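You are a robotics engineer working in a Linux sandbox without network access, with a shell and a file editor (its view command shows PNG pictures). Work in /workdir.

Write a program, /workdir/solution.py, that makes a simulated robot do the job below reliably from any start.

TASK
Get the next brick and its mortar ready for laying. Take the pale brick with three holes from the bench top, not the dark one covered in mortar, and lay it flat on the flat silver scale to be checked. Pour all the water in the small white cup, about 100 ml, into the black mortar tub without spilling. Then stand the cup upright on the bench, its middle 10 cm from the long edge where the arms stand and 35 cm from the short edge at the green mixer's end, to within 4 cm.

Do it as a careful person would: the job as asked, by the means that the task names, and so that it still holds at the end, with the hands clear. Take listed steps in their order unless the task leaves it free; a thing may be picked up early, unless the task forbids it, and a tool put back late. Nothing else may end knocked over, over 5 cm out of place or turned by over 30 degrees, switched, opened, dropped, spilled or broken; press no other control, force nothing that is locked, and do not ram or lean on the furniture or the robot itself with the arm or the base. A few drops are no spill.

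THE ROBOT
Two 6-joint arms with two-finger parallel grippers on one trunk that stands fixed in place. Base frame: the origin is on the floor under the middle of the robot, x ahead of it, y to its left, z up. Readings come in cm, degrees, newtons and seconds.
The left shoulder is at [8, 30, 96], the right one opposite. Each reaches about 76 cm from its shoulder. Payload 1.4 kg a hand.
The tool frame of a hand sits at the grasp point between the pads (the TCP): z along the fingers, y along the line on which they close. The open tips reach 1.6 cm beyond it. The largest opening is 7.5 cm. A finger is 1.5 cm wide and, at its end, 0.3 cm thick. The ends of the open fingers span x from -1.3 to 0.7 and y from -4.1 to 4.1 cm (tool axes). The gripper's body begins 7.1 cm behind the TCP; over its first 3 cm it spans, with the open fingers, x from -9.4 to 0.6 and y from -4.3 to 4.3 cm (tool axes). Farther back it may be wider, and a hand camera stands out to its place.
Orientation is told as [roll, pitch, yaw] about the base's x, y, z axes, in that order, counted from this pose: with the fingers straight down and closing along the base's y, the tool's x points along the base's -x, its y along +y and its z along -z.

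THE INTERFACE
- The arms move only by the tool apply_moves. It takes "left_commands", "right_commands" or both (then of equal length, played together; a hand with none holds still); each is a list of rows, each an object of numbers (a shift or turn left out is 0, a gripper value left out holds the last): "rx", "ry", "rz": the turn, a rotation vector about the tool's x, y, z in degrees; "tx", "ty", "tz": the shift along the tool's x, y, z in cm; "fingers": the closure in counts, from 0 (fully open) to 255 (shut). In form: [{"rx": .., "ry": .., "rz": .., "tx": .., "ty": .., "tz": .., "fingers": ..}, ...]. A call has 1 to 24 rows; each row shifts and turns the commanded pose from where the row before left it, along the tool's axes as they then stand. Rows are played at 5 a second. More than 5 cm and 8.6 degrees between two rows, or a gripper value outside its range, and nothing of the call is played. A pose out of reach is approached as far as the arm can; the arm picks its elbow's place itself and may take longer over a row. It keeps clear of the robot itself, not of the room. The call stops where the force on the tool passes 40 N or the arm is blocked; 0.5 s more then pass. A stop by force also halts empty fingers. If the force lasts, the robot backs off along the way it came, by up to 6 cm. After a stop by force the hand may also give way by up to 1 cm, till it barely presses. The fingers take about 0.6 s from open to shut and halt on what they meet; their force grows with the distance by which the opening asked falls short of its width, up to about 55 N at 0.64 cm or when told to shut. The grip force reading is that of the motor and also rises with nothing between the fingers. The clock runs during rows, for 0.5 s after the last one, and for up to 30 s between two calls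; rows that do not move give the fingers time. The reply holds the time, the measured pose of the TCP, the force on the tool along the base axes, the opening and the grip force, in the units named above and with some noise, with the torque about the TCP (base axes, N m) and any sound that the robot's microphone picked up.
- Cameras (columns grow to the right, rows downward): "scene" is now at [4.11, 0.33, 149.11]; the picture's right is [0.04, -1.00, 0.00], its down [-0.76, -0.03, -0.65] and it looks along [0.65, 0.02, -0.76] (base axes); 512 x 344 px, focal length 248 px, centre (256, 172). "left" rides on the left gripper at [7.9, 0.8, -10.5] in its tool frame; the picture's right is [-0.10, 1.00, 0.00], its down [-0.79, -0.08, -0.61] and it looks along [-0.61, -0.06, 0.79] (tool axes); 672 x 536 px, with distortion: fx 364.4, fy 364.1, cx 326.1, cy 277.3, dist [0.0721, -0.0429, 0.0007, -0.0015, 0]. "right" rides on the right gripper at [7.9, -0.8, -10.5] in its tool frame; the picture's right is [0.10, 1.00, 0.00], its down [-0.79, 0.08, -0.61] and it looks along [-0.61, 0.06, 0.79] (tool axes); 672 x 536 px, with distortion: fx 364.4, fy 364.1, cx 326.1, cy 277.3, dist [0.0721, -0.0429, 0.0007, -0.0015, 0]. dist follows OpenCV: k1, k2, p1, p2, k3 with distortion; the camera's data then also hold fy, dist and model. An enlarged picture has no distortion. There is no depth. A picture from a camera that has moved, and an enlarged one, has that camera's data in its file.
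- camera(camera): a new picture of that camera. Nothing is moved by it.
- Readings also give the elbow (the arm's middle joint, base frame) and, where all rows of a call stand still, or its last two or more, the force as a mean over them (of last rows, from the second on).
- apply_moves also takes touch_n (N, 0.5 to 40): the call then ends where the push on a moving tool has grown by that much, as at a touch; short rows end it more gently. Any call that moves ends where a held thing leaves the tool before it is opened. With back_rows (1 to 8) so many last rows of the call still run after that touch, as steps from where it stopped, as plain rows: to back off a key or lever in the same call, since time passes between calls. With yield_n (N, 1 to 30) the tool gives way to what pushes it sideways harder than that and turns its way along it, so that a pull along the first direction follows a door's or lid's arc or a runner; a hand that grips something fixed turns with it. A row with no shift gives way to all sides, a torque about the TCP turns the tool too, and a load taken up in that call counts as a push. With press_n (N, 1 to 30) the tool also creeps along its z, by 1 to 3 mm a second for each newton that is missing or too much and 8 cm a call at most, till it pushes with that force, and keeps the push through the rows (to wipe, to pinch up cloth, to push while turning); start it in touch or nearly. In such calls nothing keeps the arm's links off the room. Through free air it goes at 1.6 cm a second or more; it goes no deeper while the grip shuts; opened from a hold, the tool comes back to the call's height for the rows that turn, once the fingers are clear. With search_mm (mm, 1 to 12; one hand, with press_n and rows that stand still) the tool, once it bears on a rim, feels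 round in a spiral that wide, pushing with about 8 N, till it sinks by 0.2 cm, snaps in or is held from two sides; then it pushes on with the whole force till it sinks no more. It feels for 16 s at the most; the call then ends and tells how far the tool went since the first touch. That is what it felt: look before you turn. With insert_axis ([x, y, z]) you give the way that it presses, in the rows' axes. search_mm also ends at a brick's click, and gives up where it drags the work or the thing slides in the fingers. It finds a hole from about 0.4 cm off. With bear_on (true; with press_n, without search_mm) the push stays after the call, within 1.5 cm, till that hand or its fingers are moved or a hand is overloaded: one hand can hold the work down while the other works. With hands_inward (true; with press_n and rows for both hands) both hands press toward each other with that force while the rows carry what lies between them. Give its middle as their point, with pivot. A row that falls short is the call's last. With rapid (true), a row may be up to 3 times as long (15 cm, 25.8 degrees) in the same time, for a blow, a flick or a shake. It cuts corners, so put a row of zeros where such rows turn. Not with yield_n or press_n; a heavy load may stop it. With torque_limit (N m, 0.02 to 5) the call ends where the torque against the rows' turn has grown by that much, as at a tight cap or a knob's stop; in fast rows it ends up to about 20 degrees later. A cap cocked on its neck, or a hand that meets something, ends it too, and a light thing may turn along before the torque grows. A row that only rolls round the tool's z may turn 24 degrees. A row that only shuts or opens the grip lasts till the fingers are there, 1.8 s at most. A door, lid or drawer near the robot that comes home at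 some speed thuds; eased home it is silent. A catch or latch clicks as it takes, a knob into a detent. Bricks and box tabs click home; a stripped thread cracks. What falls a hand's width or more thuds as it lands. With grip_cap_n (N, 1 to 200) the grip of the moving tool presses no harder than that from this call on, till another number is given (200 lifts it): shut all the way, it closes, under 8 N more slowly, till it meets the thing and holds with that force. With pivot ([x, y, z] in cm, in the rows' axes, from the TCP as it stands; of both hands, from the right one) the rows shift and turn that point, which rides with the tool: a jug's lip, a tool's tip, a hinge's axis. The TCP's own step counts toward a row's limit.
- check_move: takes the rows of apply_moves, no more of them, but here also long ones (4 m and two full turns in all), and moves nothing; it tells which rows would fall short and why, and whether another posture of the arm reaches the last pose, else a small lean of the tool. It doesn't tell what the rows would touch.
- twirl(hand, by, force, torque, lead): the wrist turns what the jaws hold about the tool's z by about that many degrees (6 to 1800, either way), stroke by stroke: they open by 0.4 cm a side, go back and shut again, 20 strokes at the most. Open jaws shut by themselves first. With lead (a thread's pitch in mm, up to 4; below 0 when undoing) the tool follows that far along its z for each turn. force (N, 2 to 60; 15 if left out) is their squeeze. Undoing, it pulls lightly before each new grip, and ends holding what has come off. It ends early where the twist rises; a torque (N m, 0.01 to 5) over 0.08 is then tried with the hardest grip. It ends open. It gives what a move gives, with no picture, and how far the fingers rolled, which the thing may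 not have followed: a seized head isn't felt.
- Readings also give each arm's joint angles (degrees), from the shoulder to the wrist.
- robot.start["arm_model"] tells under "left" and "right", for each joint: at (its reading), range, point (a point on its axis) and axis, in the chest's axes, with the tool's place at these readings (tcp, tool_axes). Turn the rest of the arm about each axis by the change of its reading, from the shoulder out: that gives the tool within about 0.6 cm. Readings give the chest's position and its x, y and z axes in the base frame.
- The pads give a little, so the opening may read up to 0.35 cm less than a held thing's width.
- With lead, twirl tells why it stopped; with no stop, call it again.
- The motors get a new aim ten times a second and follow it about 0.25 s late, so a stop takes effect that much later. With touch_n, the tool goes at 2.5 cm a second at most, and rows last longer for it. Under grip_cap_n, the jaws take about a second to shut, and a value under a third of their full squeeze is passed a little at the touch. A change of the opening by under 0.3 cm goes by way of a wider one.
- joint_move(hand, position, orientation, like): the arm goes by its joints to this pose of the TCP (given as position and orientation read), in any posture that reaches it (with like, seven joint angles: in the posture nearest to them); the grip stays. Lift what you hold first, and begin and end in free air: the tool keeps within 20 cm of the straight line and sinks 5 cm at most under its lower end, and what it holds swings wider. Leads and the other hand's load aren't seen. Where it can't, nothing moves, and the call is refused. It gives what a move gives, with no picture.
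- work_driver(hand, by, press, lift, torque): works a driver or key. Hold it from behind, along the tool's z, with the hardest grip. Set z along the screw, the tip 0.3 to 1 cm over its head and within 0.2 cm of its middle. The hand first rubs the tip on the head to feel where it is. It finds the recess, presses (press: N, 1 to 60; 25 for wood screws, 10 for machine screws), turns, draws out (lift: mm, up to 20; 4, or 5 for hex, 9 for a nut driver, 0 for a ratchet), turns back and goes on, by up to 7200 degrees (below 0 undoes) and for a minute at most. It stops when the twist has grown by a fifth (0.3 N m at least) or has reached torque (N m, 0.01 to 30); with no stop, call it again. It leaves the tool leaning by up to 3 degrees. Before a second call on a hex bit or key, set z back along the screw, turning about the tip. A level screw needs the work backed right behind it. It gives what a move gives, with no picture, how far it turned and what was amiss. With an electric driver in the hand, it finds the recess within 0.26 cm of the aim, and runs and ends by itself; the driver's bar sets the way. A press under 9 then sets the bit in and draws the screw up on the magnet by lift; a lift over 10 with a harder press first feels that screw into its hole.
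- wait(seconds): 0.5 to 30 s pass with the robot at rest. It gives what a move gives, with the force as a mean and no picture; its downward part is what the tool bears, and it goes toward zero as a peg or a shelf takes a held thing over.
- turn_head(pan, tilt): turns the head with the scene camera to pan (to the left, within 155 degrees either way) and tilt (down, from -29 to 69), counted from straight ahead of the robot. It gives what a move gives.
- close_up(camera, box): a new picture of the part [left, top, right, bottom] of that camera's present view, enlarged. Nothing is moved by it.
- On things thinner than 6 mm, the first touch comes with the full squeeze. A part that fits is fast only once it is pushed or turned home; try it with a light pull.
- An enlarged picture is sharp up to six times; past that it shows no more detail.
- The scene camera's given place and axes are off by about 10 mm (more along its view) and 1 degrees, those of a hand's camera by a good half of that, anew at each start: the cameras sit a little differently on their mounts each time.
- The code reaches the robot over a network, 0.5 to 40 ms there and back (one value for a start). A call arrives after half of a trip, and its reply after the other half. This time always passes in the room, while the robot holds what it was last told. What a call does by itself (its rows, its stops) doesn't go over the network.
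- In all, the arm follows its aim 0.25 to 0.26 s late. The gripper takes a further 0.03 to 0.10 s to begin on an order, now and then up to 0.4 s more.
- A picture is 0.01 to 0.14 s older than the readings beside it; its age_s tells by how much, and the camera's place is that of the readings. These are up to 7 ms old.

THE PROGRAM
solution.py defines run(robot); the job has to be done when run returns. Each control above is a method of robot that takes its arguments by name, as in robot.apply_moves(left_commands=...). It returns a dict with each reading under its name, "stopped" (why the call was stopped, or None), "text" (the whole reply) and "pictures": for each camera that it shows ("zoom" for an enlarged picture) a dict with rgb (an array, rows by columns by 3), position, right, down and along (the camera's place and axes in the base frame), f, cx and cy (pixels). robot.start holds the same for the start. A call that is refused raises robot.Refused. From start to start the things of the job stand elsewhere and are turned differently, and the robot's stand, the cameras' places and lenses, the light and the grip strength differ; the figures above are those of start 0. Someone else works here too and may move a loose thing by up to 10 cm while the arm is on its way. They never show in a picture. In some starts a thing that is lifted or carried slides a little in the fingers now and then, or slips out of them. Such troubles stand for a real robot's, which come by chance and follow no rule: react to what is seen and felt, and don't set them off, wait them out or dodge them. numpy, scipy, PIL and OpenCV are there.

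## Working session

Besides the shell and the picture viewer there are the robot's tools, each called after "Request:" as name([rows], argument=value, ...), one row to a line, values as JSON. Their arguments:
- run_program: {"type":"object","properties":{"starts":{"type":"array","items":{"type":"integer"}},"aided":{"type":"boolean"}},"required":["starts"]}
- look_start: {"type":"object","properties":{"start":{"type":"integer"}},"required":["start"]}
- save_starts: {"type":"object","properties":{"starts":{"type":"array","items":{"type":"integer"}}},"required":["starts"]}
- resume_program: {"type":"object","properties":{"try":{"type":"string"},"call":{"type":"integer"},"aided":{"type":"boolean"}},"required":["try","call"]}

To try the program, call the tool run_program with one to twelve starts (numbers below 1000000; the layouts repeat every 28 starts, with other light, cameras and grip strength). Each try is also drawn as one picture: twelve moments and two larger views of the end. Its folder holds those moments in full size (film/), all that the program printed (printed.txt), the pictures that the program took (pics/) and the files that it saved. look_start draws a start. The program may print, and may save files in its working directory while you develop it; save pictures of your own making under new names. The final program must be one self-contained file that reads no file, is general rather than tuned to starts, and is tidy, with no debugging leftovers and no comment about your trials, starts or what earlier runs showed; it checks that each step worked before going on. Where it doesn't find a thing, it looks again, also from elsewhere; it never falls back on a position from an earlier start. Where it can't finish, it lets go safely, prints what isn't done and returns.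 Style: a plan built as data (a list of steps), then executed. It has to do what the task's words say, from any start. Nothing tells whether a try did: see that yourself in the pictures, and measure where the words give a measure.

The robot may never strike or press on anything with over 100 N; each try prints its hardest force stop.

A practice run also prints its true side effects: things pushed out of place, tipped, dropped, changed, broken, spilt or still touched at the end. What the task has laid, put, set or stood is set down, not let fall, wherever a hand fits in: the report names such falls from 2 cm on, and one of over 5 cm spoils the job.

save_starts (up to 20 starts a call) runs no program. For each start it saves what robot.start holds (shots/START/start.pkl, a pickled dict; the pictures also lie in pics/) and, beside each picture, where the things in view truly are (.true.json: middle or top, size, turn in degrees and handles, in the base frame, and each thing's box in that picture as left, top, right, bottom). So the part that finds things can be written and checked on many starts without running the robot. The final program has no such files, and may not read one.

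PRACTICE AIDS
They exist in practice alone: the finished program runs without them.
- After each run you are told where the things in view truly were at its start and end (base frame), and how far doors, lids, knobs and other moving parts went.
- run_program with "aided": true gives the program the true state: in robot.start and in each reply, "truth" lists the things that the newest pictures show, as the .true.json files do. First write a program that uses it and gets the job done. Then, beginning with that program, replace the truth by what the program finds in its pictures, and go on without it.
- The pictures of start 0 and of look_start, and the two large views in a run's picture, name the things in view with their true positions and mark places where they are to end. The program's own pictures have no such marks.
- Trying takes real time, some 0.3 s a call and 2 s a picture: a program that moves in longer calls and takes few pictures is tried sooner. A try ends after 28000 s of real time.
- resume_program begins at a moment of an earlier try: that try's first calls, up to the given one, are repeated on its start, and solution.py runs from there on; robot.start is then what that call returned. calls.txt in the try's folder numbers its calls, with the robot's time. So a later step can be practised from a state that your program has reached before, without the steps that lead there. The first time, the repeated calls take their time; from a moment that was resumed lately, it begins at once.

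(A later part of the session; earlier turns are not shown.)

```bash
cd /workdir && cat src/e_job.py
```

```text
# ------------------------------------------------------------------------ keeping track of things

# yaws: the turns to try; step: of the search; sure: the least agreement that counts as seen
Kind = namedtuple("Kind", "shape yaws step sure")
KINDS = {"tub": Kind(tub_outline, [0], 1.0, 0.62),
         "scale": Kind(scale_outline, range(0, 360, 6), 1.0, 0.62),
         "brick": Kind(brick_outline, range(0, 180, 10), 0.7, 0.66),
         "cup": Kind(cup_outline, [0], 0.6, 0.66),
         "corner": Kind(corner_outline, range(-12, 13, 3), 1.0, 0.76)}


class Eyes:
    """Finds the things with the three cameras; `things` holds their poses as last seen."""

    def __init__(self, robot, arms):
        self.robot, self.head = robot, Head(robot, arms)
        self.things, self.mounts = {}, {}

    def spot(self, view, name, middle, reach):
        """The best match for a thing that stands within reach of a point, with its agreement."""
        kind = KINDS[name]
        guesses = [level_pose((*middle[:2], BENCH_HEIGHT), yaw) for yaw in kind.yaws]
        slack = (2, 2, 0 if name == "corner" else 1.5, 0, 0, 10 if len(guesses) > 1 else 0)
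        return view.find(kind.shape, guesses, (reach, reach, 0), kind.step, slack)

    def sweep(self, names):
        """Search the bench for these things; returns the best view of each."""
        best = {}
        for angles, ys in (((-10, 50), (15, -15, -45)), ((-35, 48), (-30, -60, -85)), ((25, 48), (0, 30, 55))):
            for y in ys:
                unsure = [name for name in names if best.get(name, [0])[0] < KINDS[name].sure + 0.12]
                if not unsure:
                    break
                middle = (52, y, BENCH_HEIGHT + 3)
                view = self.head.look(middle, 22, angles)
                for name in unsure:
                    frame, score = self.spot(view, name, middle, 21)
                    if score > max(KINDS[name].sure, best.get(name, [0])[0]):
                        best[name], self.things[name] = (score, view), frame
            if len(best) == len(names):
                return {name: best[name][1] for name in names}
        raise Setback("cannot see the " + " or the ".join(name for name in names if name not in best))

    def survey(self):
        """Find all things, and from several views of them how the scene camera sits."""
        views = self.sweep(["tub", "scale", "brick", "cup"])
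        sightings = [(view, KINDS[name].shape, self.things[name]) for name, view in views.items()]
        middle = np.mean([place(self.things[name]) for name in views], axis=0) + Z * 3
        for angles in ((-35, 66), (-30, 34), (22, 66), (25, 40)):
            view = self.head.look(middle, 24, angles)
            for name in views:
                kind = KINDS[name]
                frame, score = view.find(kind.shape, [self.things[name]], (5, 5, 0), kind.step,
                                         (2, 2, 1.5, 1, 1, 3))
                if score > kind.sure:
                    sightings.append((view, kind.shape, frame))
        if self.head.calibrate(sightings) > 1:
            raise Setback("the views of the bench do not agree")
        corner = self.find_corner()
        self.locate(*views)
        self.things["corner"] = corner

    def find_corner(self):
        for angles, y in (((25, 40), 55), ((45, 45), 75), ((15, 60), 35)):
            view = self.head.look((46, y, BENCH_HEIGHT), 30, angles)
            frame, score = self.spot(view, "corner", (38, y + 5), 26)
            if score > KINDS["corner"].sure:
                return frame
        raise Setback("cannot see the bench's corner")

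    def glance(self, name):
        """Look for a thing near where it was; if it is seen, note where it is."""
        kind, old = KINDS[name], self.things[name]
        view = self.head.look(place(old) + Z * 3, 20)
        if name == "scale":
            view.hide_body(brick_points(self.things["brick"]))
        if name == "tub":
            view.hide_body(cup_points(self.things["cup"]))
        frame, score = self.spot(view, name, place(old), 13)
        if score > kind.sure:
            self.things[name] = self.settled(view, name, frame)
        return score > kind.sure

    def settled(self, view, name, frame):
        """The pose at the height of what the thing rests on, which one picture tells poorly."""
        kind, height = KINDS[name], BENCH_HEIGHT
        if name == "brick" and self.overlaps_scale(frame):
            if beside(place(frame), self.things["scale"], SCALE) > -1.5:
                return view.fit(kind.shape, frame, (1, 1, 0.5, 8, 8, 3), 0.6)[0]
            height += SCALE[2]
        ray = place(frame) - place(view.camera)
        frame = shifted(frame, ray * (height - frame[2, 3]) / ray[2])
        return view.fit(kind.shape, frame, (1, 1, 0, 0, 0, 3 if len(kind.yaws) > 1 else 0), 0.4)[0]

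    def overlaps_scale(self, brick):
        return beside(brick_points(brick), self.things["scale"], SCALE).min() < -0.5

    def locate(self, *names):
        for name in names:
            if not self.glance(name):
                self.sweep([name])
                self.glance(name)

    def hand_view(self, arm):
        """A picture from the hand; the first also shows, by the open fingers, how its camera sits."""
        view = View(self.robot.camera(camera=arm.side)["pictures"][arm.side])
        if arm not in self.mounts:
            frame, score = view.find(fingers_outline, [arm.reading], (2, 2, 2), 0.25, [0.6] * 3 + [0.5] * 3)
            if score < 0.55:
                raise Setback(f"the {arm.side} camera does not see its fingers")
            self.mounts[arm] = inverse(frame) @ view.camera
        view.camera = arm.pose @ self.mounts[arm]
        for side in (-1, 1):
            view.hide_body(place(arm.pose, np.vstack(finger_edges(side, arm.gap))))
        return view

    def sight(self, view, name, guesses, reach, step, skew):
        """A thing as a hand's camera sees it near one of the guesses, or None."""
        spin = name == "brick"
        seen, score = view.find(KINDS[name].shape, guesses, reach, step, (1, 1, 1, skew, skew, skew * spin))
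        if score < 0.5:
            return None
        return seen if spin else seen @ level_pose(Z * 0, heading((inverse(seen) @ guesses[0])[:, 1]) - 90)

    def meet(self, arm, name, frame):
        """See from the hand that a thing is still in its place, and by it where the hand truly is."""
        view = self.hand_view(arm)
        skews = sorted(grid(around(8, 4), around(8, 4), around(4 * (name == "brick"), 4)), key=length)
        seen = self.sight(view, name, [frame @ pose(axes=turn(skew)) for skew in skews],
                          (2.5, 2.5, 1.5), 0.5, 4)
        if seen is not None and name == "brick":
            rivals = [view.fit(brick_outline, seen @ pose(X * HOLE_PITCH * holes), [1] * 6, 0.3)
                      for holes in range(-2, 3)]
            seen = max(rivals, key=lambda found: found[1])[0]
        if seen is None or length(place(seen) - place(frame)) > 3.5:
            raise Setback(f"the {name} is no longer where it was seen")
        if name == "brick" and self.overlaps_scale(frame):
            return seen
        moved = (place(seen) - place(frame)) * (1, 1, 0)
        if length(moved) > 1.5:
            frame = shifted(frame, moved)
        arm.zero = arm.posture(frame @ inverse(seen) @ arm.pose) - arm.posture(arm.reading)
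        return frame

    def track(self, view, name, frame):
        """The pose of a thing that the hand is closing in on."""
        seen = self.sight(view, name, [frame], (0.9, 0.9, 0.9), 0.3, 0.7)
        if seen is None:
            raise Setback(f"the {name} is no longer before the hand")
        return seen


# ------------------------------------------------------------------ taking and putting things

class Hold:
    """One hand's dealing with one thing, from reaching for it to letting it go."""

    def __init__(self, eyes, arm, grip, origin):
        self.eyes, self.arm, self.grip, self.origin = eyes, arm, grip, origin
        self.first_view = None

    @property
    def firm(self):
        return abs(self.arm.gap - self.grip.width) < 0.8

    @property
    def frame(self):
        return self.arm.pose @ inverse(self.grip.tool)

    def take(self):
        arm, grip = self.arm, self.grip
        arm.swing(lookout(self.origin, grip), speed=20, gap=OPEN)
        self.origin = self.eyes.meet(arm, grip.name, self.origin)
        for distance in (6.5, 2.8) if grip.name == "cup" else (3.2,):
            self.home_in(distance)
        for distance in (1.4, 0.3, -0.2):
            arm.nudge(backed_off(self.origin, grip, distance))
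        self.first_view = self.eyes.hand_view(arm)
        self.origin = self.eyes.track(self.first_view, grip.name, self.origin)
        if length(place(inverse(self.origin @ grip.tool) @ arm.pose)) > 0.9:
            raise Setback(f"the fingers did not get to their place on the {grip.name}")
        arm.fingers(0, 7, grip_cap_n=grip.force)
        self.regard()
        arm.load = load_of(self.grip)
        arm.slide(aloft(self.origin, grip) @ self.grip.tool, speed=6)
        self.regard()
        self.steady(aloft(self.origin, grip))

    def home_in(self, distance):
        """Bring the hand, by what its camera sees, to that distance before its grip."""
        arm, grip = self.arm, self.grip
        arm.slide(backed_off(self.origin, grip, distance), speed=8, gap=grip.entry)
        for _ in range(4):
            self.origin = self.eyes.track(self.eyes.hand_view(arm), grip.name, self.origin)
            miss = place(inverse(backed_off(self.origin, grip, distance)) @ arm.pose)
            if abs(miss[1]) < 0.2 and length(np.cross(miss, grip.way_out)) < 0.35:
                break
            arm.nudge(backed_off(self.origin, grip, distance))

    def regard(self):
        """See that the thing is in the hand, and how it sits there now."""
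        arm, grip = self.arm, self.grip
        if not self.firm:
            raise Setback(f"the {grip.name} is not in the hand")
        view = self.eyes.hand_view(arm)
        seen = self.find_cup(view) if grip.name == "cup" else self.find_brick(view)
        if seen is not None:
            self.grip = grip._replace(tool=inverse(seen) @ arm.pose)
        self.eyes.things[grip.name] = self.frame

    def pivoted(self, reach, step):
        """The thing's poses had it turned between the fingers, the smallest turns first."""
        return [self.arm.pose @ pose(axes=turn(Y * angle)) @ inverse(self.grip.tool)
                for angle in sorted(around(reach, step), key=abs)]

    def find_cup(self, view):
        return self.eyes.sight(view, "cup", self.pivoted(33, 3), (1.5, 0.25, 2.5), 0.25, 3)

    def find_brick(self, view):
        best, most = None, 11
        for sunk, guess in product((0, 1), self.pivoted(21, 7)):
            seen, count = view.follow_brick(shifted(guess, Z * -sunk), self.first_view, self.origin)
            if count > most:
                best, most = seen, count
            if most >= 30:
                break
        return best

    def steady(self, frame):
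        """Make up for sag and for sliding in the fingers until the thing has this pose."""
        for tolerance in (1, 1, 1.5, 2):
            miss = inverse(frame) @ self.frame
            if max(abs(miss[2, 3]) / 0.7, length(miss[:2, 3]) / 1.0, tilt_of(miss) / 3) < tolerance:
                return
            self.arm.nudge(frame @ self.grip.tool, spin=20)
            self.regard()
        raise Setback(f"the {self.grip.name} does not follow the arm")

    def carry(self, frame, stretch=7.0):
        """Bring the thing to a pose, and look at it after each stretch of the way."""
        start = aloft(self.frame, self.grip)
        way = inverse(start) @ frame
        count = int(max(length(place(way)) / stretch, length(turn_vector(way)) / 40)) + 1
        for share in np.linspace(0, 1, count + 1)[1:]:
            self.arm.nudge(between(start, frame, share) @ self.grip.tool, speed=8, spin=20)
            self.regard()
            self.steady(between(start, frame, share))

    def put(self, spot):
        self.carry(aloft(spot, self.grip))
        self.carry(shifted(spot, Z * 1.7), stretch=15)
        self.lower(spot[2, 3])
        self.release()

    def lower(self, height):
        """Sink until the thing rests on something, which is expected at this height."""
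        stalls = 0
        for _ in range(40):
            before = self.arm.pose
            self.arm.nudge(shifted(before, Z * -0.5))
            stalls = stalls + 1 if before[2, 3] - self.arm.pose[2, 3] < 0.25 else 0
            if stalls >= (1 if self.frame[2, 3] < height + 1 else 6):
                return

    def release(self):
        """Let the arm go slack, so that nothing springs, then open and draw the hand away."""
        arm, grip = self.arm, self.grip
        arm.load = NO_LOAD
        if self.firm:
            for _ in range(2):
                arm.slide(arm.pose, speed=6)
            self.eyes.things[grip.name] = self.frame
        if arm.gap < grip.entry - 0.5:
            arm.fingers(grip.entry)
        if arm.pose[2, 3] < BENCH_HEIGHT + 11:
            arm.nudge(arm.pose @ pose(grip.way_out * 6), speed=6)
        rest(arm)


def rest(arm):
    """Draw the hand up and in, then swing it out to the side."""
    tool = arm.pose
    if length(place(tool) - place(arm.rest_pose())) > 4:
        out = (place(tool) - arm.root) * (1, 1, 0)
        point = arm.root + out * min(1, 42 / length(out))
        point[2] = max(tool[2, 3], BENCH_HEIGHT + 14)
        lean = np.clip(180 - tilt_of(tool), 8 + 1.2 * (length(out[:2]) - 24), 42)
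        arm.slide(hand_pose(point, heading(out), lean), speed=18)
        arm.swing(arm.rest_pose(), speed=22, spin=40, gap=OPEN)
        arm.jump(arm.rest_pose())


# ----------------------------------------------------------------------------------- the job

class Job:
    """The steps of the work, and the checks that tell whether each is done."""

    def __init__(self, robot):
        self.arms = [Arm(robot, "left"), Arm(robot, "right")]
        self.eyes = Eyes(robot, self.arms)
        self.things = self.eyes.things
        self.troubles = (Setback, robot.Refused)
        self.hold, self.poured = None, False

    def take(self, arm, grip, frame):
        self.hold = Hold(self.eyes, arm, grip, frame)
        self.hold.take()

    def put(self, spot):
        self.hold.put(spot)
        self.hold = None

    def let_go(self):
        """Put back what is held, or else set it down where it is, and take the hands away."""
        hold, self.hold = self.hold, None
        if hold and hold.firm:
            with suppress(*self.troubles):
                hold.put(level_pose(place(hold.origin), heading(hold.origin[:, 0])))
        if hold and hold.firm:
            with suppress(*self.troubles):
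                hold.lower(BENCH_HEIGHT)
        if hold:
            with suppress(*self.troubles):
                hold.release()
        for arm in self.arms:
            with suppress(*self.troubles):
                rest(arm)

    def survey(self):
        for arm in self.arms:
            rest(arm)
        self.eyes.survey()

    def bench_is_known(self):
        return "corner" in self.things

    def lay_brick(self):
        plan = plan_brick(self.things, self.arms, brick_places(self.things))
        if plan is None:
            raise Setback("no arm can carry the brick from where it lies")
        arm, grip, _ = plan
        self.take(arm, grip, self.things["brick"])
        self.eyes.glance("tub")
        self.eyes.glance("scale")
        for _ in range(3):
            scale = self.things["scale"]
            _, spot = best_brick_place(self.things, arm, self.hold.grip, brick_places(self.things))
            if spot is None:
                break
            self.hold.carry(aloft(spot, grip))
            self.eyes.glance("scale")
            if length(place(self.things["scale"]) - place(scale)) < 1.5:
                return self.put(spot)
        raise Setback("the brick cannot be brought over the scale as it is held")

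    def brick_is_laid(self):
        self.eyes.locate("brick", "scale")
        brick, scale = self.things["brick"], self.things["scale"]
        return (beside(place(brick), scale, SCALE) < -5.5
                and beside(place(scale, BUTTON), brick, BRICK) > BUTTON_RADIUS)

    def fetch_cup(self, planner):
        """Get the cup into a hand for which the planner finds a way; returns that way."""
        for _ in range(4):
            hold = self.hold
            way = planner(self.things, hold.arm, hold.grip) if hold else None
            if way is not None:
                return way
            able = [arm for arm in self.arms if planner(self.things, arm, CUP_GRIP) is not None]
            if not able:
                break
            if hold:
                spot = plan_handover(self.things, hold.arm, hold.grip, able[0])
                if spot is None:
                    break
                self.put(spot)
            self.take_cup(able + self.arms)
        raise Setback("no arm can bring the cup there")

    def take_cup(self, arms):
        self.eyes.locate("cup", "tub")
        for arm in arms:
            frame = cup_side(self.things, arm, CUP_GRIP, place(self.things["cup"]))
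            if frame is not None:
                self.take(arm, CUP_GRIP, frame)
                self.eyes.glance("tub")
                return
        raise Setback("no hand can get at the cup")

    def pour(self):
        way = self.fetch_cup(plan_pour)
        hold, tub = self.hold, self.things["tub"]

        def tip(start, end, spin):
            hold.arm.trace(lambda share: pouring_pose(tub, way, start + share * (end - start)) @ hold.grip.tool,
                           speed=8, spin=spin)

        hold.carry(pouring_pose(tub, way, 0), stretch=10)
        tip(0, 28, 18)
        hold.regard()
        seen = self.tub_under_cup()
        if seen is None or length(place(seen)[:2] - place(tub)[:2]) > 1.5:
            tip(28, 0, 18)
            return
        hold.steady(pouring_pose(tub, way, 28))
        for start, end in ((28, 46), (46, 66), (66, 86), (86, 112)):
            tip(start, end, 8)
            hold.regard()
        hold.arm.fingers(0, 8)
        self.poured = tilt_of(hold.frame) > 98
        tip(112, 0, 30)
        hold.regard()

    def tub_under_cup(self):
        """The tub as the head sees it, or else as the hand with the cup does; or None."""
        if self.eyes.glance("tub"):
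            return self.things["tub"]
        view = self.eyes.hand_view(self.hold.arm)
        view.hide_body(cup_points(self.hold.frame))
        return self.eyes.sight(view, "tub", [self.things["tub"]], (1.2, 1.2, 1.2), 0.3, 1.5)

    def cup_is_empty(self):
        return self.poured

    def stand_cup(self):
        self.put(self.fetch_cup(plan_stand))

    def cup_is_placed(self):
        if self.hold:
            return False
        self.eyes.locate("cup")
        return length(place(self.things["cup"]) - place(self.things["corner"], CUP_PLACE)) < 3


Step = namedtuple("Step", "title act done")
PLAN = [
    Step("find the things on the bench", Job.survey, Job.bench_is_known),
    Step("lay the pale brick flat on the scale", Job.lay_brick, Job.brick_is_laid),
    Step("pour the cup's water into the mortar tub", Job.pour, Job.cup_is_empty),
    Step("stand the cup upright at its place", Job.stand_cup, Job.cup_is_placed),
    Step("see that the brick still lies on the scale", Job.lay_brick, Job.brick_is_laid),
]
ATTEMPTS = 6


def perform(job, step):
    """Work at a step until its check holds; tells whether it does."""
    for attempts_left in range(ATTEMPTS, -1, -1):
        try:
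            if step.done(job):
                return True
            if attempts_left:
                step.act(job)
        except job.troubles as trouble:
            print(f"{step.title}: {trouble}")
            job.let_go()
    return False


def run(robot):
    job = Job(robot)
    for number, step in enumerate(PLAN):
        if not perform(job, step):
            job.let_go()
            print("Not done: " + "; ".join(left.title for left in PLAN[number:]))
            return
    print("All done.")
```

```bash
cd /workdir && cat src/c_view.py
```

```text
# ------------------------------------------------------------------------- shapes of the things
# An outline is an array of short strokes, each a pair of points in the thing's own frame. It
# holds the edges that can be seen from `eye`, a point in that frame.

BENCH_HEIGHT, BENCH_THICKNESS = 88.0, 3.45
BRICK = np.array([19.2, 9.0, 5.6])
HOLE_RADIUS, HOLE_PITCH = 1.62, 5.3
SCALE = np.array([23.05, 19.8, 1.7])
BUTTON, BUTTON_RADIUS = np.array([-8.75, -6.4, 2.0]), 0.9
DISPLAY, DISPLAY_SIZE = np.array([-8.7, 0.0, 1.8]), (2.35, 6.0)
Cone = namedtuple("Cone", "foot rim height")
CUP, TUB = Cone(2.58, 3.23, 8.6), Cone(6.75, 8.1, 9.5)


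def strokes(points):
    """A stroke in the middle of each leg of a line through these points."""
    points = np.asarray(points, float)
    middles, legs = (points[1:] + points[:-1]) / 2, np.diff(points, axis=0)
    return np.stack([middles, middles + 0.05 * legs / length(legs)[:, None]], 1)


def line(a, b, count):
    return strokes(np.linspace(a, b, count + 1))


def ring(radius, angles):
    angles = np.radians(angles)
    return radius * np.stack([np.cos(angles), np.sin(angles), 0 * angles], -1)


def arc(centre, radius, count, start=0.0, sweep=360.0):
    angles = start + sweep * (np.arange(count) + 0.5) / count
    points = ring(radius, angles) + centre
    return np.stack([points, points + ring(0.05, angles + 90)], 1)


def corners(size, centre=(0, 0, 0)):
    return np.array([(1, 1, 0), (-1, 1, 0), (-1, -1, 0), (1, -1, 0)]) * (size[0] / 2, size[1] / 2, 0) + centre


def rectangle(centre, size, spacing, inset=0.0):
    """The four sides, each short of the corners by `inset`."""
    ends, sides = corners(size, centre), []
    for a, b in zip(ends, np.roll(ends, -1, 0)):
        cut = (b - a) * inset / length(b - a)
        sides.append(line(a + cut, b - cut, max(2, round(length(b - a - 2 * cut) / spacing))))
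    return sides


def brick_outline(eye):
    top = Z * BRICK[2]
    parts = [arc(top + X * HOLE_PITCH * hole, HOLE_RADIUS, 24) for hole in (-1, 0, 1)]
    parts += rectangle(top, BRICK, 1.2, 0.4)
    for side, outward in zip(rectangle(Z * 0, BRICK, 1.5, 0.4), (Y, -X, -Y, X)):
        if (eye - side[0, 0]) @ outward > 0.15 * length(eye):
            parts.append(side)
    return np.vstack(parts)


def scale_outline(eye):
    return np.vstack([*rectangle(Z * SCALE[2], SCALE, 1.2, 2.5), arc(BUTTON, BUTTON_RADIUS, 14),
                      *rectangle(DISPLAY, DISPLAY_SIZE, 1.0, 0.2)])


def cone_outline(cone, eye):
    radius_at_eye = cone.foot + (cone.rim - cone.foot) * eye[2] / cone.height
    half = np.degrees(np.arccos(min(radius_at_eye / length(eye[:2]), 0.95)))
    first = heading(eye) - half
    flanks = [line(ring(cone.foot, angle), ring(cone.rim, angle) + Z * cone.height, 14)
              for angle in (first, first + 2 * half)]
    rim = arc(Z * cone.height, cone.rim, 40, first, 360 if eye[2] > cone.height else 2 * half)
    return np.vstack([rim, arc(Z * 0, cone.foot, 14, first, 2 * half), *flanks])


def cup_outline(eye):
    return cone_outline(CUP, eye)


def tub_outline(eye):
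    return cone_outline(TUB, eye)


def corner_outline(eye):
    """The bench's front corner at the mixer's end; the top lies toward +x and -y."""
    top, below = X * 0.4, X * 0.4 - Z * BENCH_THICKNESS
    return np.vstack([line(top, X * 26, 40), line(top, top - Y * 42, 30),
                      line(below, below - Y * 42, 30), line(top, below, 6)])


def finger_edges(side, gap):
    """The two edges of a finger that the hand's own camera sees, in the tool frame."""
    inner = [(0.47, 0, 1.61), (-0.1, 0, 1.62), (-1.02, 0, 0.87), (-2.0, 0, -0.45),
             (-2.98, 0, -2.02), (-3.82, 0, -3.29)]
    outer = [(0.68, 0.32, 1.4), (0.68, 0.5, 0.38), (0.68, 0.86, -1.25), (0.68, 1.53, -2.83),
             (0.68, 2.07, -4.1), (0.68, 2.42, -5.11)]
    return (np.array([inner, outer]) + Y * gap / 2) * (1, side, 1)


def fingers_outline(eye):
    edges = [*finger_edges(1, OPEN), *finger_edges(-1, OPEN)]
    return np.vstack([line(a, b, 4) for edge in edges for a, b in zip(edge, edge[1:])])


# ---------------------------------------------------------------------------------- pictures

class View:
    """A picture, freed of distortion, with the pose of its camera."""

    def __init__(self, picture):
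        self.focal = np.array([picture["f"], picture.get("fy", picture["f"])])
        self.centre = np.array([picture["cx"], picture["cy"]]) - 0.5
        axes = np.column_stack([picture[name] for name in ("right", "down", "along")])
        self.camera = pose(picture["position"], Rotation.from_matrix(axes).as_matrix())
        rgb = np.ascontiguousarray(picture["rgb"], np.float32)
        if picture.get("dist") is not None:
            matrix = np.vstack([np.column_stack([np.diag(self.focal), self.centre]), Z])
            rgb = cv2.undistort(rgb, matrix, np.asarray(picture["dist"], float))
        self.rgb = cv2.GaussianBlur(rgb, (0, 0), 0.9)
        self.size = np.array(rgb.shape[1::-1])
        self.clear = np.pad(np.ones(self.size[::-1] - 6, np.uint8), 3)
        # Slopes of log brightness and of two colour ratios do not depend on light or colour cast.
        red, green, blue = np.moveaxis(np.log(self.rgb + 25), -1, 0)
        tones = np.dstack([(red + green + blue) / 3, 1.5 * (red - blue), 1.5 * (red - green)])
        self.speckle = cv2.GaussianBlur(tones[..., 0], (0, 0), 1.2) - cv2.GaussianBlur(tones[..., 0], (0, 0), 6)
        self.slopes = [cv2.Sobel(tones, cv2.CV_32F, *order, scale=1 / 8) for order in ((1, 0), (0, 1))]

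    def project(self, points):
        seen = place(inverse(self.camera), points)
        return seen[..., :2] / np.maximum(seen[..., 2:], 0.1) * self.focal + self.centre

    def magnification(self, points):
        """Pixels per cm at these points."""
        return self.focal[0] / np.maximum(place(inverse(self.camera), points)[..., 2], 1)

    def hide(self, centres, radii):
        """Leave out of all matching what these spheres cover."""
        for pixel, radius in zip(self.project(centres), radii * self.magnification(centres)):
            cv2.circle(self.clear, tuple(map(int, pixel)), int(radius), 0, -1)

    def hide_body(self, points):
        """Leave out of all matching what the hull of these points covers."""
        hull = cv2.convexHull(self.project(points).astype(np.int32))
        cv2.fillConvexPoly(self.clear, hull, 0)
        cv2.polylines(self.clear, [hull], True, 0, 7)

    def pick(self, image, pixels):
        column, row = np.moveaxis(np.clip(np.rint(pixels).astype(int), 0, self.size - 1), -1, 0)
        return image[row, column]

    def drawn(self, outline):
        """Pixels and normals of an outline that is given in the base frame."""
        pixels = self.project(outline)
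        along = pixels[..., 1, :] - pixels[..., 0, :]
        along /= length(along)[..., None] + 1e-9
        return pixels[..., 0, :], along[..., ::-1] * (1, -1)

    def grain(self, blur):
        """The direction of the edges around each pixel, as a vector of the doubled angle."""
        sx, sy = self.slopes
        tensor = np.dstack([(sx * sx - sy * sy).sum(2), (2 * sx * sy).sum(2), (sx * sx + sy * sy).sum(2)])
        tensor = cv2.GaussianBlur(tensor, (0, 0), blur)
        return tensor[..., :2] / (tensor[..., 2:] + 0.02**2)

    def agreement(self, grain, outline):
        """How well the picture's edges run along the outline (or each of many), up to 1."""
        pixels, normals = self.drawn(outline)
        nx, ny = np.moveaxis(normals, -1, 0)
        found, clear = self.pick(grain, pixels), self.pick(self.clear, pixels)
        votes = (found[..., 0] * (nx * nx - ny * ny) + found[..., 1] * 2 * nx * ny) * clear
        return votes.sum(-1) / np.maximum(clear.sum(-1), 0.6 * clear.shape[-1])

    def outline(self, shape, frame):
        return shape(place(inverse(frame) @ self.camera))

    def search(self, shape, guesses, shifts, step, keep=4):
        """The best distinct poses among all the guesses with all the shifts, a grid of this step."""
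        grain = self.grain(max(1.0, 0.4 * step * self.magnification(place(guesses[0]))))
        scores = np.full((len(guesses), len(shifts)), -1.0)
        for row, guess in zip(scores, guesses):
            outline = place(guess, self.outline(shape, guess))
            rough = self.agreement(grain, outline[::4] + shifts[:, None, None])
            likely = np.argsort(-rough)[:60]
            row[likely] = self.agreement(grain, outline + shifts[likely, None, None])
        best = []
        for _ in range(keep):
            guess, shift = np.unravel_index(scores.argmax(), scores.shape)
            best.append(shifted(guesses[guess], shifts[shift]))
            alike = [length(turn_vector(inverse(guesses[guess]) @ other)) < 40 for other in guesses]
            scores[np.ix_(alike, length(shifts - shifts[shift]) < 2.5 * step)] = -1
        return best

    def edges(self, pixels, normals, reach):
        """The clearest edge within `reach` pixels along each normal, and a weight for it."""
        offsets = around(reach, reach / 16)
        spots = (pixels[:, None] + offsets[:, None] * normals[:, None]).astype(np.float32)
        sx, sy = (cv2.remap(slope, spots, None, cv2.INTER_CUBIC) for slope in self.slopes)
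        nx, ny = normals.T[:, :, None, None]
        strength = np.maximum(length(sx * nx + sy * ny) - length(sy * nx - sx * ny), 0)
        strength *= np.exp(-0.5 * (offsets / reach) ** 2)
        peak, top = strength.argmax(1), strength.max(1)
        weights = top / (top + 0.02) * self.pick(self.clear, pixels) * (abs(offsets[peak]) < 0.99 * reach)
        return pixels + offsets[peak, None] * normals, weights

    def fit(self, shape, frame, slack, step):
        """Draw a pose onto the picture's edges; returns it with its agreement.

        `slack` tells how freely it may shift along and turn about its own three axes.
        """
        def moved(values):
            change = values * slack
            return frame @ pose(change[:3], turn(change[3:]))

        values, slack = np.zeros(6), np.array(slack, float)
        for reach in np.geomspace(max(4.0, step * self.magnification(place(frame))), 2.5, 5):
            outline = self.outline(shape, moved(values))
            pixels, normals = self.drawn(place(moved(values), outline))
            targets, weights = self.edges(pixels, normals, reach)

            def misfit(trial):
                gaps = self.project(place(moved(trial), outline[:, 0])) - targets
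                gaps = (gaps * normals).sum(1)
                return np.append(weights * gaps / np.sqrt(1 + (2 * gaps / reach) ** 2), 2 * trial)

            values = least_squares(misfit, values, method="lm", max_nfev=60).x
        result = moved(values)
        return result, self.agreement(self.grain(1.0), place(result, self.outline(shape, result)))

    def find(self, shape, guesses, reach, step, slack):
        """The best pose near one of the guesses, with its agreement.

        The first guess is the likeliest; `reach` counts along its axes.
        """
        shifts = grid(*(around(extent, step) for extent in reach)) @ guesses[0][:3, :3].T
        frames = [guesses[0], *self.search(shape, guesses, shifts, step)]
        return max((self.fit(shape, frame, slack, step) for frame in frames), key=lambda found: found[1])

    def on_brick(self, pixels, brick):
        """The points of the brick, in its frame, that these pixels show; NaN beside it."""
        camera = inverse(brick) @ self.camera
        rays = np.insert((pixels - self.centre) / self.focal, 2, 1, axis=-1) @ camera[:3, :3].T
        low, high = ((BRICK * side - place(camera)) / rays for side in ((-0.5, -0.5, 0), (0.5, 0.5, 1)))
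        enter, leave = np.minimum(low, high).max(-1), np.maximum(low, high).min(-1)
        seen = (0 < enter) & (enter < leave) & (self.pick(self.clear, pixels) > 0)
        return place(camera) + rays * np.where(seen, enter, np.nan)[..., None]

    def matches(self, guess, before, then, half=20, reach=60):
        """Points of the brick and their pixels, by its speckle as the view `before` showed it."""
        square = np.dstack(np.meshgrid(*[around(half, 1)] * 2))
        for centre in grid(*(np.arange(1.5 * half, extent - half, 2 * half) for extent in self.size)):
            points = self.on_brick(centre + square, guess)
            if not np.isfinite(points).all():
                continue
            source = before.project(place(then, points)).astype(np.float32)
            if before.pick(before.clear, source).all():
                patch = cv2.remap(before.speckle, source, None, cv2.INTER_LINEAR)
                window = cv2.getRectSubPix(self.speckle, [2 * (half + reach) + 1] * 2, centre)
                _, score, _, corner = cv2.minMaxLoc(cv2.matchTemplate(window, patch, cv2.TM_CCOEFF_NORMED))
                if score > 0.6:
                    yield [*points[half, half], *(centre + corner - reach)]

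    def follow_brick(self, guess, before, then):
        """The brick's pose, from its pose `then` in the view `before`, and how many patches agree."""
        found = np.array(list(self.matches(guess, before, then)))
        if len(found) < 6:
            return guess, 0

        def moved(values):
            return guess @ pose(values[:3], turn(5 * values[3:]))

        def gaps(values):
            return self.project(place(moved(values), found[:, :3])) - found[:, 3:]

        # Start from the patches that have shifted alike, then take in all that agree with the fit.
        values = np.zeros(6)
        alike = length(gaps(values)[:, None] - gaps(values)) < 15
        agreed = alike[alike.sum(1).argmax()]
        for limit in (12, 7, 4):
            values = least_squares(lambda trial: np.append(gaps(trial)[agreed], trial), values, loss="soft_l1").x
            agreed = length(gaps(values)) < limit
        return moved(values), agreed.sum()


class Head:
    """The scene camera, with the error of its mount once that is measured."""

    def __init__(self, robot, arms):
        self.robot, self.arms, self.mount = robot, arms, pose()
        self.wide = View(robot.start["pictures"]["scene"])
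        self.angles = None

    def look(self, point, radius, angles=(-10, 50)):
        """An enlarged view of what lies within `radius` of a point, with the head at these angles."""
        if angles != self.angles:
            self.angles = pan, tilt = angles
            self.robot.turn_head(pan=pan, tilt=tilt)
            self.wide.camera[:3, :3] = turn(Z * pan) @ turn(Y * tilt) @ np.column_stack([-Y, -Z, X])
        size = self.wide.size
        half = np.minimum(radius * self.wide.magnification(point) * size / size[1], size / 2)
        middle = np.clip(self.wide.project(point), half, size - half)
        box = [int(edge) for edge in (*(middle - half), *(middle + half))]
        view = View(self.robot.close_up(camera="scene", box=box)["pictures"]["zoom"])
        view.camera = view.camera @ self.mount
        for arm in self.arms:
            view.hide(*arm.spheres(arm.pose, arm.gap))
        return view

    def calibrate(self, sightings):
        """Find the mount with which all views agree on where the things stand on the bench.

        `sightings` lists (view, shape, pose). Returns the error that is left, in pixels.
        """
        frames = {shape: level_pose((*place(frame)[:2], BENCH_HEIGHT), heading(frame[:, 0]))
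                  for _, shape, frame in sightings}
        marks = []
        for view, shape, frame in sightings:
            outline = view.outline(shape, frame)
            pixels, normals = view.drawn(place(frame, outline))
            marks.append((view, shape, outline[:, 0], normals, *view.edges(pixels, normals, 3)))

        def misfit(values):
            mount, gaps = pose(values[:3], turn(values[3:6])), [0.7 * values[:6]]
            moves = dict(zip(frames, values[6:].reshape(-1, 3)))
            for view, shape, points, normals, targets, weights in marks:
                frame = frames[shape] @ level_pose((*moves[shape][:2], 0), moves[shape][2])
                points = place(view.camera @ inverse(view.camera @ mount) @ frame, points)
                gaps.append(weights * ((view.project(points) - targets) * normals).sum(1))
            return np.concatenate(gaps + [0.2 * values[8::3]])

        best = least_squares(misfit, np.zeros(6 + 3 * len(frames)), loss="soft_l1")
        error = np.sqrt(np.mean(best.fun**2))
        if error < 1:
            self.mount = self.mount @ pose(best.x[:3], turn(best.x[3:6]))
        return error
```

```bash
cd /workdir && cat src/dev.py lg.sh cmp.py ed.py t11.py mont.py; ls runs | tail -20
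```

```text
# ---- development helpers
import pickle, json, time
np.set_printoptions(precision=2,suppress=True,linewidth=220)
_LOG=open('log.txt','w')
def log(*a): print(*a,file=_LOG,flush=True)
_print=print
def print(*a,**k):
    _print(*a,**k)
    if 'file' not in k: log('##',*a)
def truth(r,name):
    for t in r.get('truth',[]):
        if t['name']==name: return t
def report(s,tag=''):
    P=s.reading;r=s.reply;q=s.posture(P);T,J,D=s.chain(q)
    log(tag,s.side[0],r['t'],'p',place(s.pose),'dq',(q-s.posture(s.aim)).round(1),'F',r[s.side+'_wrist_force'],'gap',s.gap,'lee %.0f'%s.leeway(s.aim),r['stopped'] or '',[ (k,v) for k,v in r.items() if not k.startswith(('left_','right_','chest','head','left joints','right joints')) and k not in('stopped','text','t','truth','pictures')] or '')
_N=dict(brick='chipped brick',scale='kitchen scale',cup='dosing cup',tub='mortar tub')
def _tr(r,name):
    t=truth(r,_N[name]) if name in _N else None
    return '' if t is None else f"TRUE {name} {t['centre']} yaw {t['yaw']} tilt {t['tilt']} z {t['foot_top_z']}"
def _ps(T): return f"{place(T)} yaw {heading(T[:,0]):.1f} up {np.degrees(T[:2,2]).round(1)}"
def _wrap(cls,name,after,before=None):
    old=getattr(cls,name)
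    def new(self,*a,**k):
        if before: before(self,*a,**k)
        try: r=old(self,*a,**k)
        except Setback as e:
            after(self,e,*a,**k);raise
        after(self,r,*a,**k);return r
    setattr(cls,name,new)
_J={}
_wrap(Job,'__init__',lambda s,r,*a:_J.update(job=s))
def _fol(s,r,*a,**k):
    report(s,'   mv');h=_J['job'].hold if 'job' in _J else None
    if isinstance(r,Exception): log('!!',r)
    if h and h.arm is s and h.firm and 'truth' in s.reply: log('        ',_tr(s.reply,h.grip.name),'est',_ps(h.frame))
_wrap(Arm,'follow',_fol)
_wrap(View,'find',lambda s,r,shape,*a,**k:log('  find','H' if s.size[0]<600 else 'h',shape.__name__[:-8],'%.2f'%r[1],_ps(r[0])) if r[1]>.45 or len(_J['job'].things)>4 else None)
_wrap(Head,'calibrate',lambda s,r,x:log('calib',len(x),r,place(s.mount),turn_vector(s.mount)))
def _it(T): return f"{place(T)} lean {180-tilt_of(T):.1f} roll {np.degrees(T[2,1]):.1f}"
_wrap(View,'follow_brick',lambda s,r,*a:_J.setdefault('n',[]).append(int(r[1])))
_wrap(Arm,'jump',lambda s,r,*a:report(s,'   jump'))
_wrap(Eyes,'track',lambda s,r,*a:log('  track',_it(inverse(r)@_J['job'].hold.arm.pose)) if not isinstance(r,Exception) else None)
_wrap(Eyes,'meet',lambda s,r,arm,*a:log('  zero',arm.zero,place(arm.pose)-place(arm.reading)))
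def _reg(s,r):
    d=inverse(_J['g'])@s.grip.tool
    log('  SLID' if length(place(d))>.3 or length(turn_vector(d))>3 else '  held',s.grip.name,_it(s.grip.tool),'t',s.arm.reply['t'],'at',place(s.frame),_J.pop('n',''))
_wrap(Hold,'regard',_reg,lambda s:_J.update(g=s.grip.tool))
_wrap(Hold,'take',lambda s,r:None,lambda s:log('== take',s.grip.name,s.arm.side,'w%.1f'%s.grip.width,_it(s.grip.tool),_ps(s.origin)))
_wrap(Hold,'put',lambda *a:None,lambda s,spot:log('== put',_ps(spot)))
_wrap(Hold,'release',lambda *a:None,lambda s:log('== release',s.firm,_ps(s.frame)))
_wrap(Job,'fetch_cup',lambda s,r,p:log('== way',p.__name__,r if not isinstance(r,np.ndarray) else _ps(r)))
#!/bin/sh
# lg.sh folder from-pattern count
sed -n "/${2:-== take}/,\$p" /workdir/runs/$1/log.txt | sed 's/  */ /g; s/\[ /[/g; s/ \]/]/g' | cut -c1-${W:-210} | head -${3:-60}
import re,sys,numpy as np
np.set_printoptions(precision=1,suppress=True)
for d in sys.argv[1:]:
  E={}
  for l in open(d+'/log.txt'):
    m=re.search(r'TRUE (\w+) \[(.*?)\] yaw (\S+) tilt (\S+) z .*est \[(.*?)\] yaw (\S+) up \[(.*?)\]',l)
    if m:
        c=np.array(eval(m[2]));e=np.array(m[5].split(),float);u=np.radians(np.array(m[7].split(),float));t=float(m[4])
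        if 70<t<110: continue
        z=np.append(u,np.sqrt(max(0,1-u@u))*(1 if t<90 else -1));err=e+z*(2.83 if m[1]=='brick' else 4.27)-c
        E.setdefault((m[1],t>20),[]).append([*err,np.degrees(np.arccos(z[2]))-t])
  print(d,' | '.join(f"{k[0]}{'*' if k[1] else ''} {np.median(v,0)} max {np.abs(v).max(0)}" for k,v in E.items()))
def sub(p,a,b,n=1):
    p='/workdir/src/'+p;s=open(p).read();assert s.count(a)>=1,('missing',a[:60]);assert n!=1 or s.count(a)==1,('many',a[:60]);open(p,'w').write(s.replace(a,b))
def cut(p,a,b,new):
    p='/workdir/src/'+p;s=open(p).read();i=s.index(a);j=s.index(b,i) if b else len(s);open(p,'w').write(s[:i]+new+s[j:])
from t5 import *
from multiprocessing import Pool
a=arms[1]
def one(k):
    rng=np.random.default_rng(k);th=world(k%14)
    while 1:
        b=level_pose(place(th['brick'])+ring(rng.uniform(3,10),rng.uniform(0,360)),heading(th['brick'][:,0])+rng.uniform(-20,20)) if k%2 else level_pose(place(th['scale'])+(rng.uniform(-11,8),rng.uniform(-31,-21),0),rng.uniform(0,180))
        P=brick_points(b)
        if beside(P,th['scale'],SCALE).min()>.5 and P[:,0].min()>th['corner'][0,3] and P[:,0].max()<th['corner'][0,3]+32: break
    th['brick']=b;p=plan_brick(th,arms,brick_places(th))
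    return k,place(b)[:2],wrapped(heading(b[:,0]),180),None if p is None else (round(p[1].width,1),round(180-tilt_of(p[1].tool))),len(brick_grips(th,arms))
if __name__=='__main__':
    g=brick_grip(0,1,44);T=level_pose((46,-33.4,90),19.5)@g.tool
    print(a.sag(a.posture(T),load_of(g)),length(place(a.chain(a.braced(T,load_of(g)))[0])-place(T)),os.cpu_count())
    R=Pool().map(one,range(280))
    from collections import Counter
    print(sorted(Counter(str(r[3]) for r in R).items()))
    for r in R:
        if r[3] is None: print(r[0]%14,r[1].round(),round(r[2]),r[4],end=' ; ')
import sys
from PIL import Image
def mont(files,out='/tmp/m.png',cols=3,scale=1.0):
    ims=[Image.open(f).convert('RGB') if isinstance(f,str) else Image.fromarray(f) for f in files]
    ims=[im.resize((int(im.width*scale),int(im.height*scale)),Image.LANCZOS) for im in ims]
    w=max(i.width for i in ims);h=max(i.height for i in ims)
    cols=min(cols,len(ims));rows=(len(ims)+cols-1)//cols
    W=Image.new('RGB',(w*cols,h*rows))
    for i,im in enumerate(ims): W.paste(im,(w*(i%cols),h*(i//cols)))
    W.save(out)
if __name__=='__main__':
    mont(sys.argv[3:],cols=int(sys.argv[1]),scale=float(sys.argv[2]))
006_start29
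006_start30
006_start31
006_start33
006_start34
006_start35
006_start36
006_start37
006_start38
006_start41
007_start0
008_start0
009_start0
009_start10
009_start2
010_start10
011_start10
012_start0
012_start10
012_start2
```

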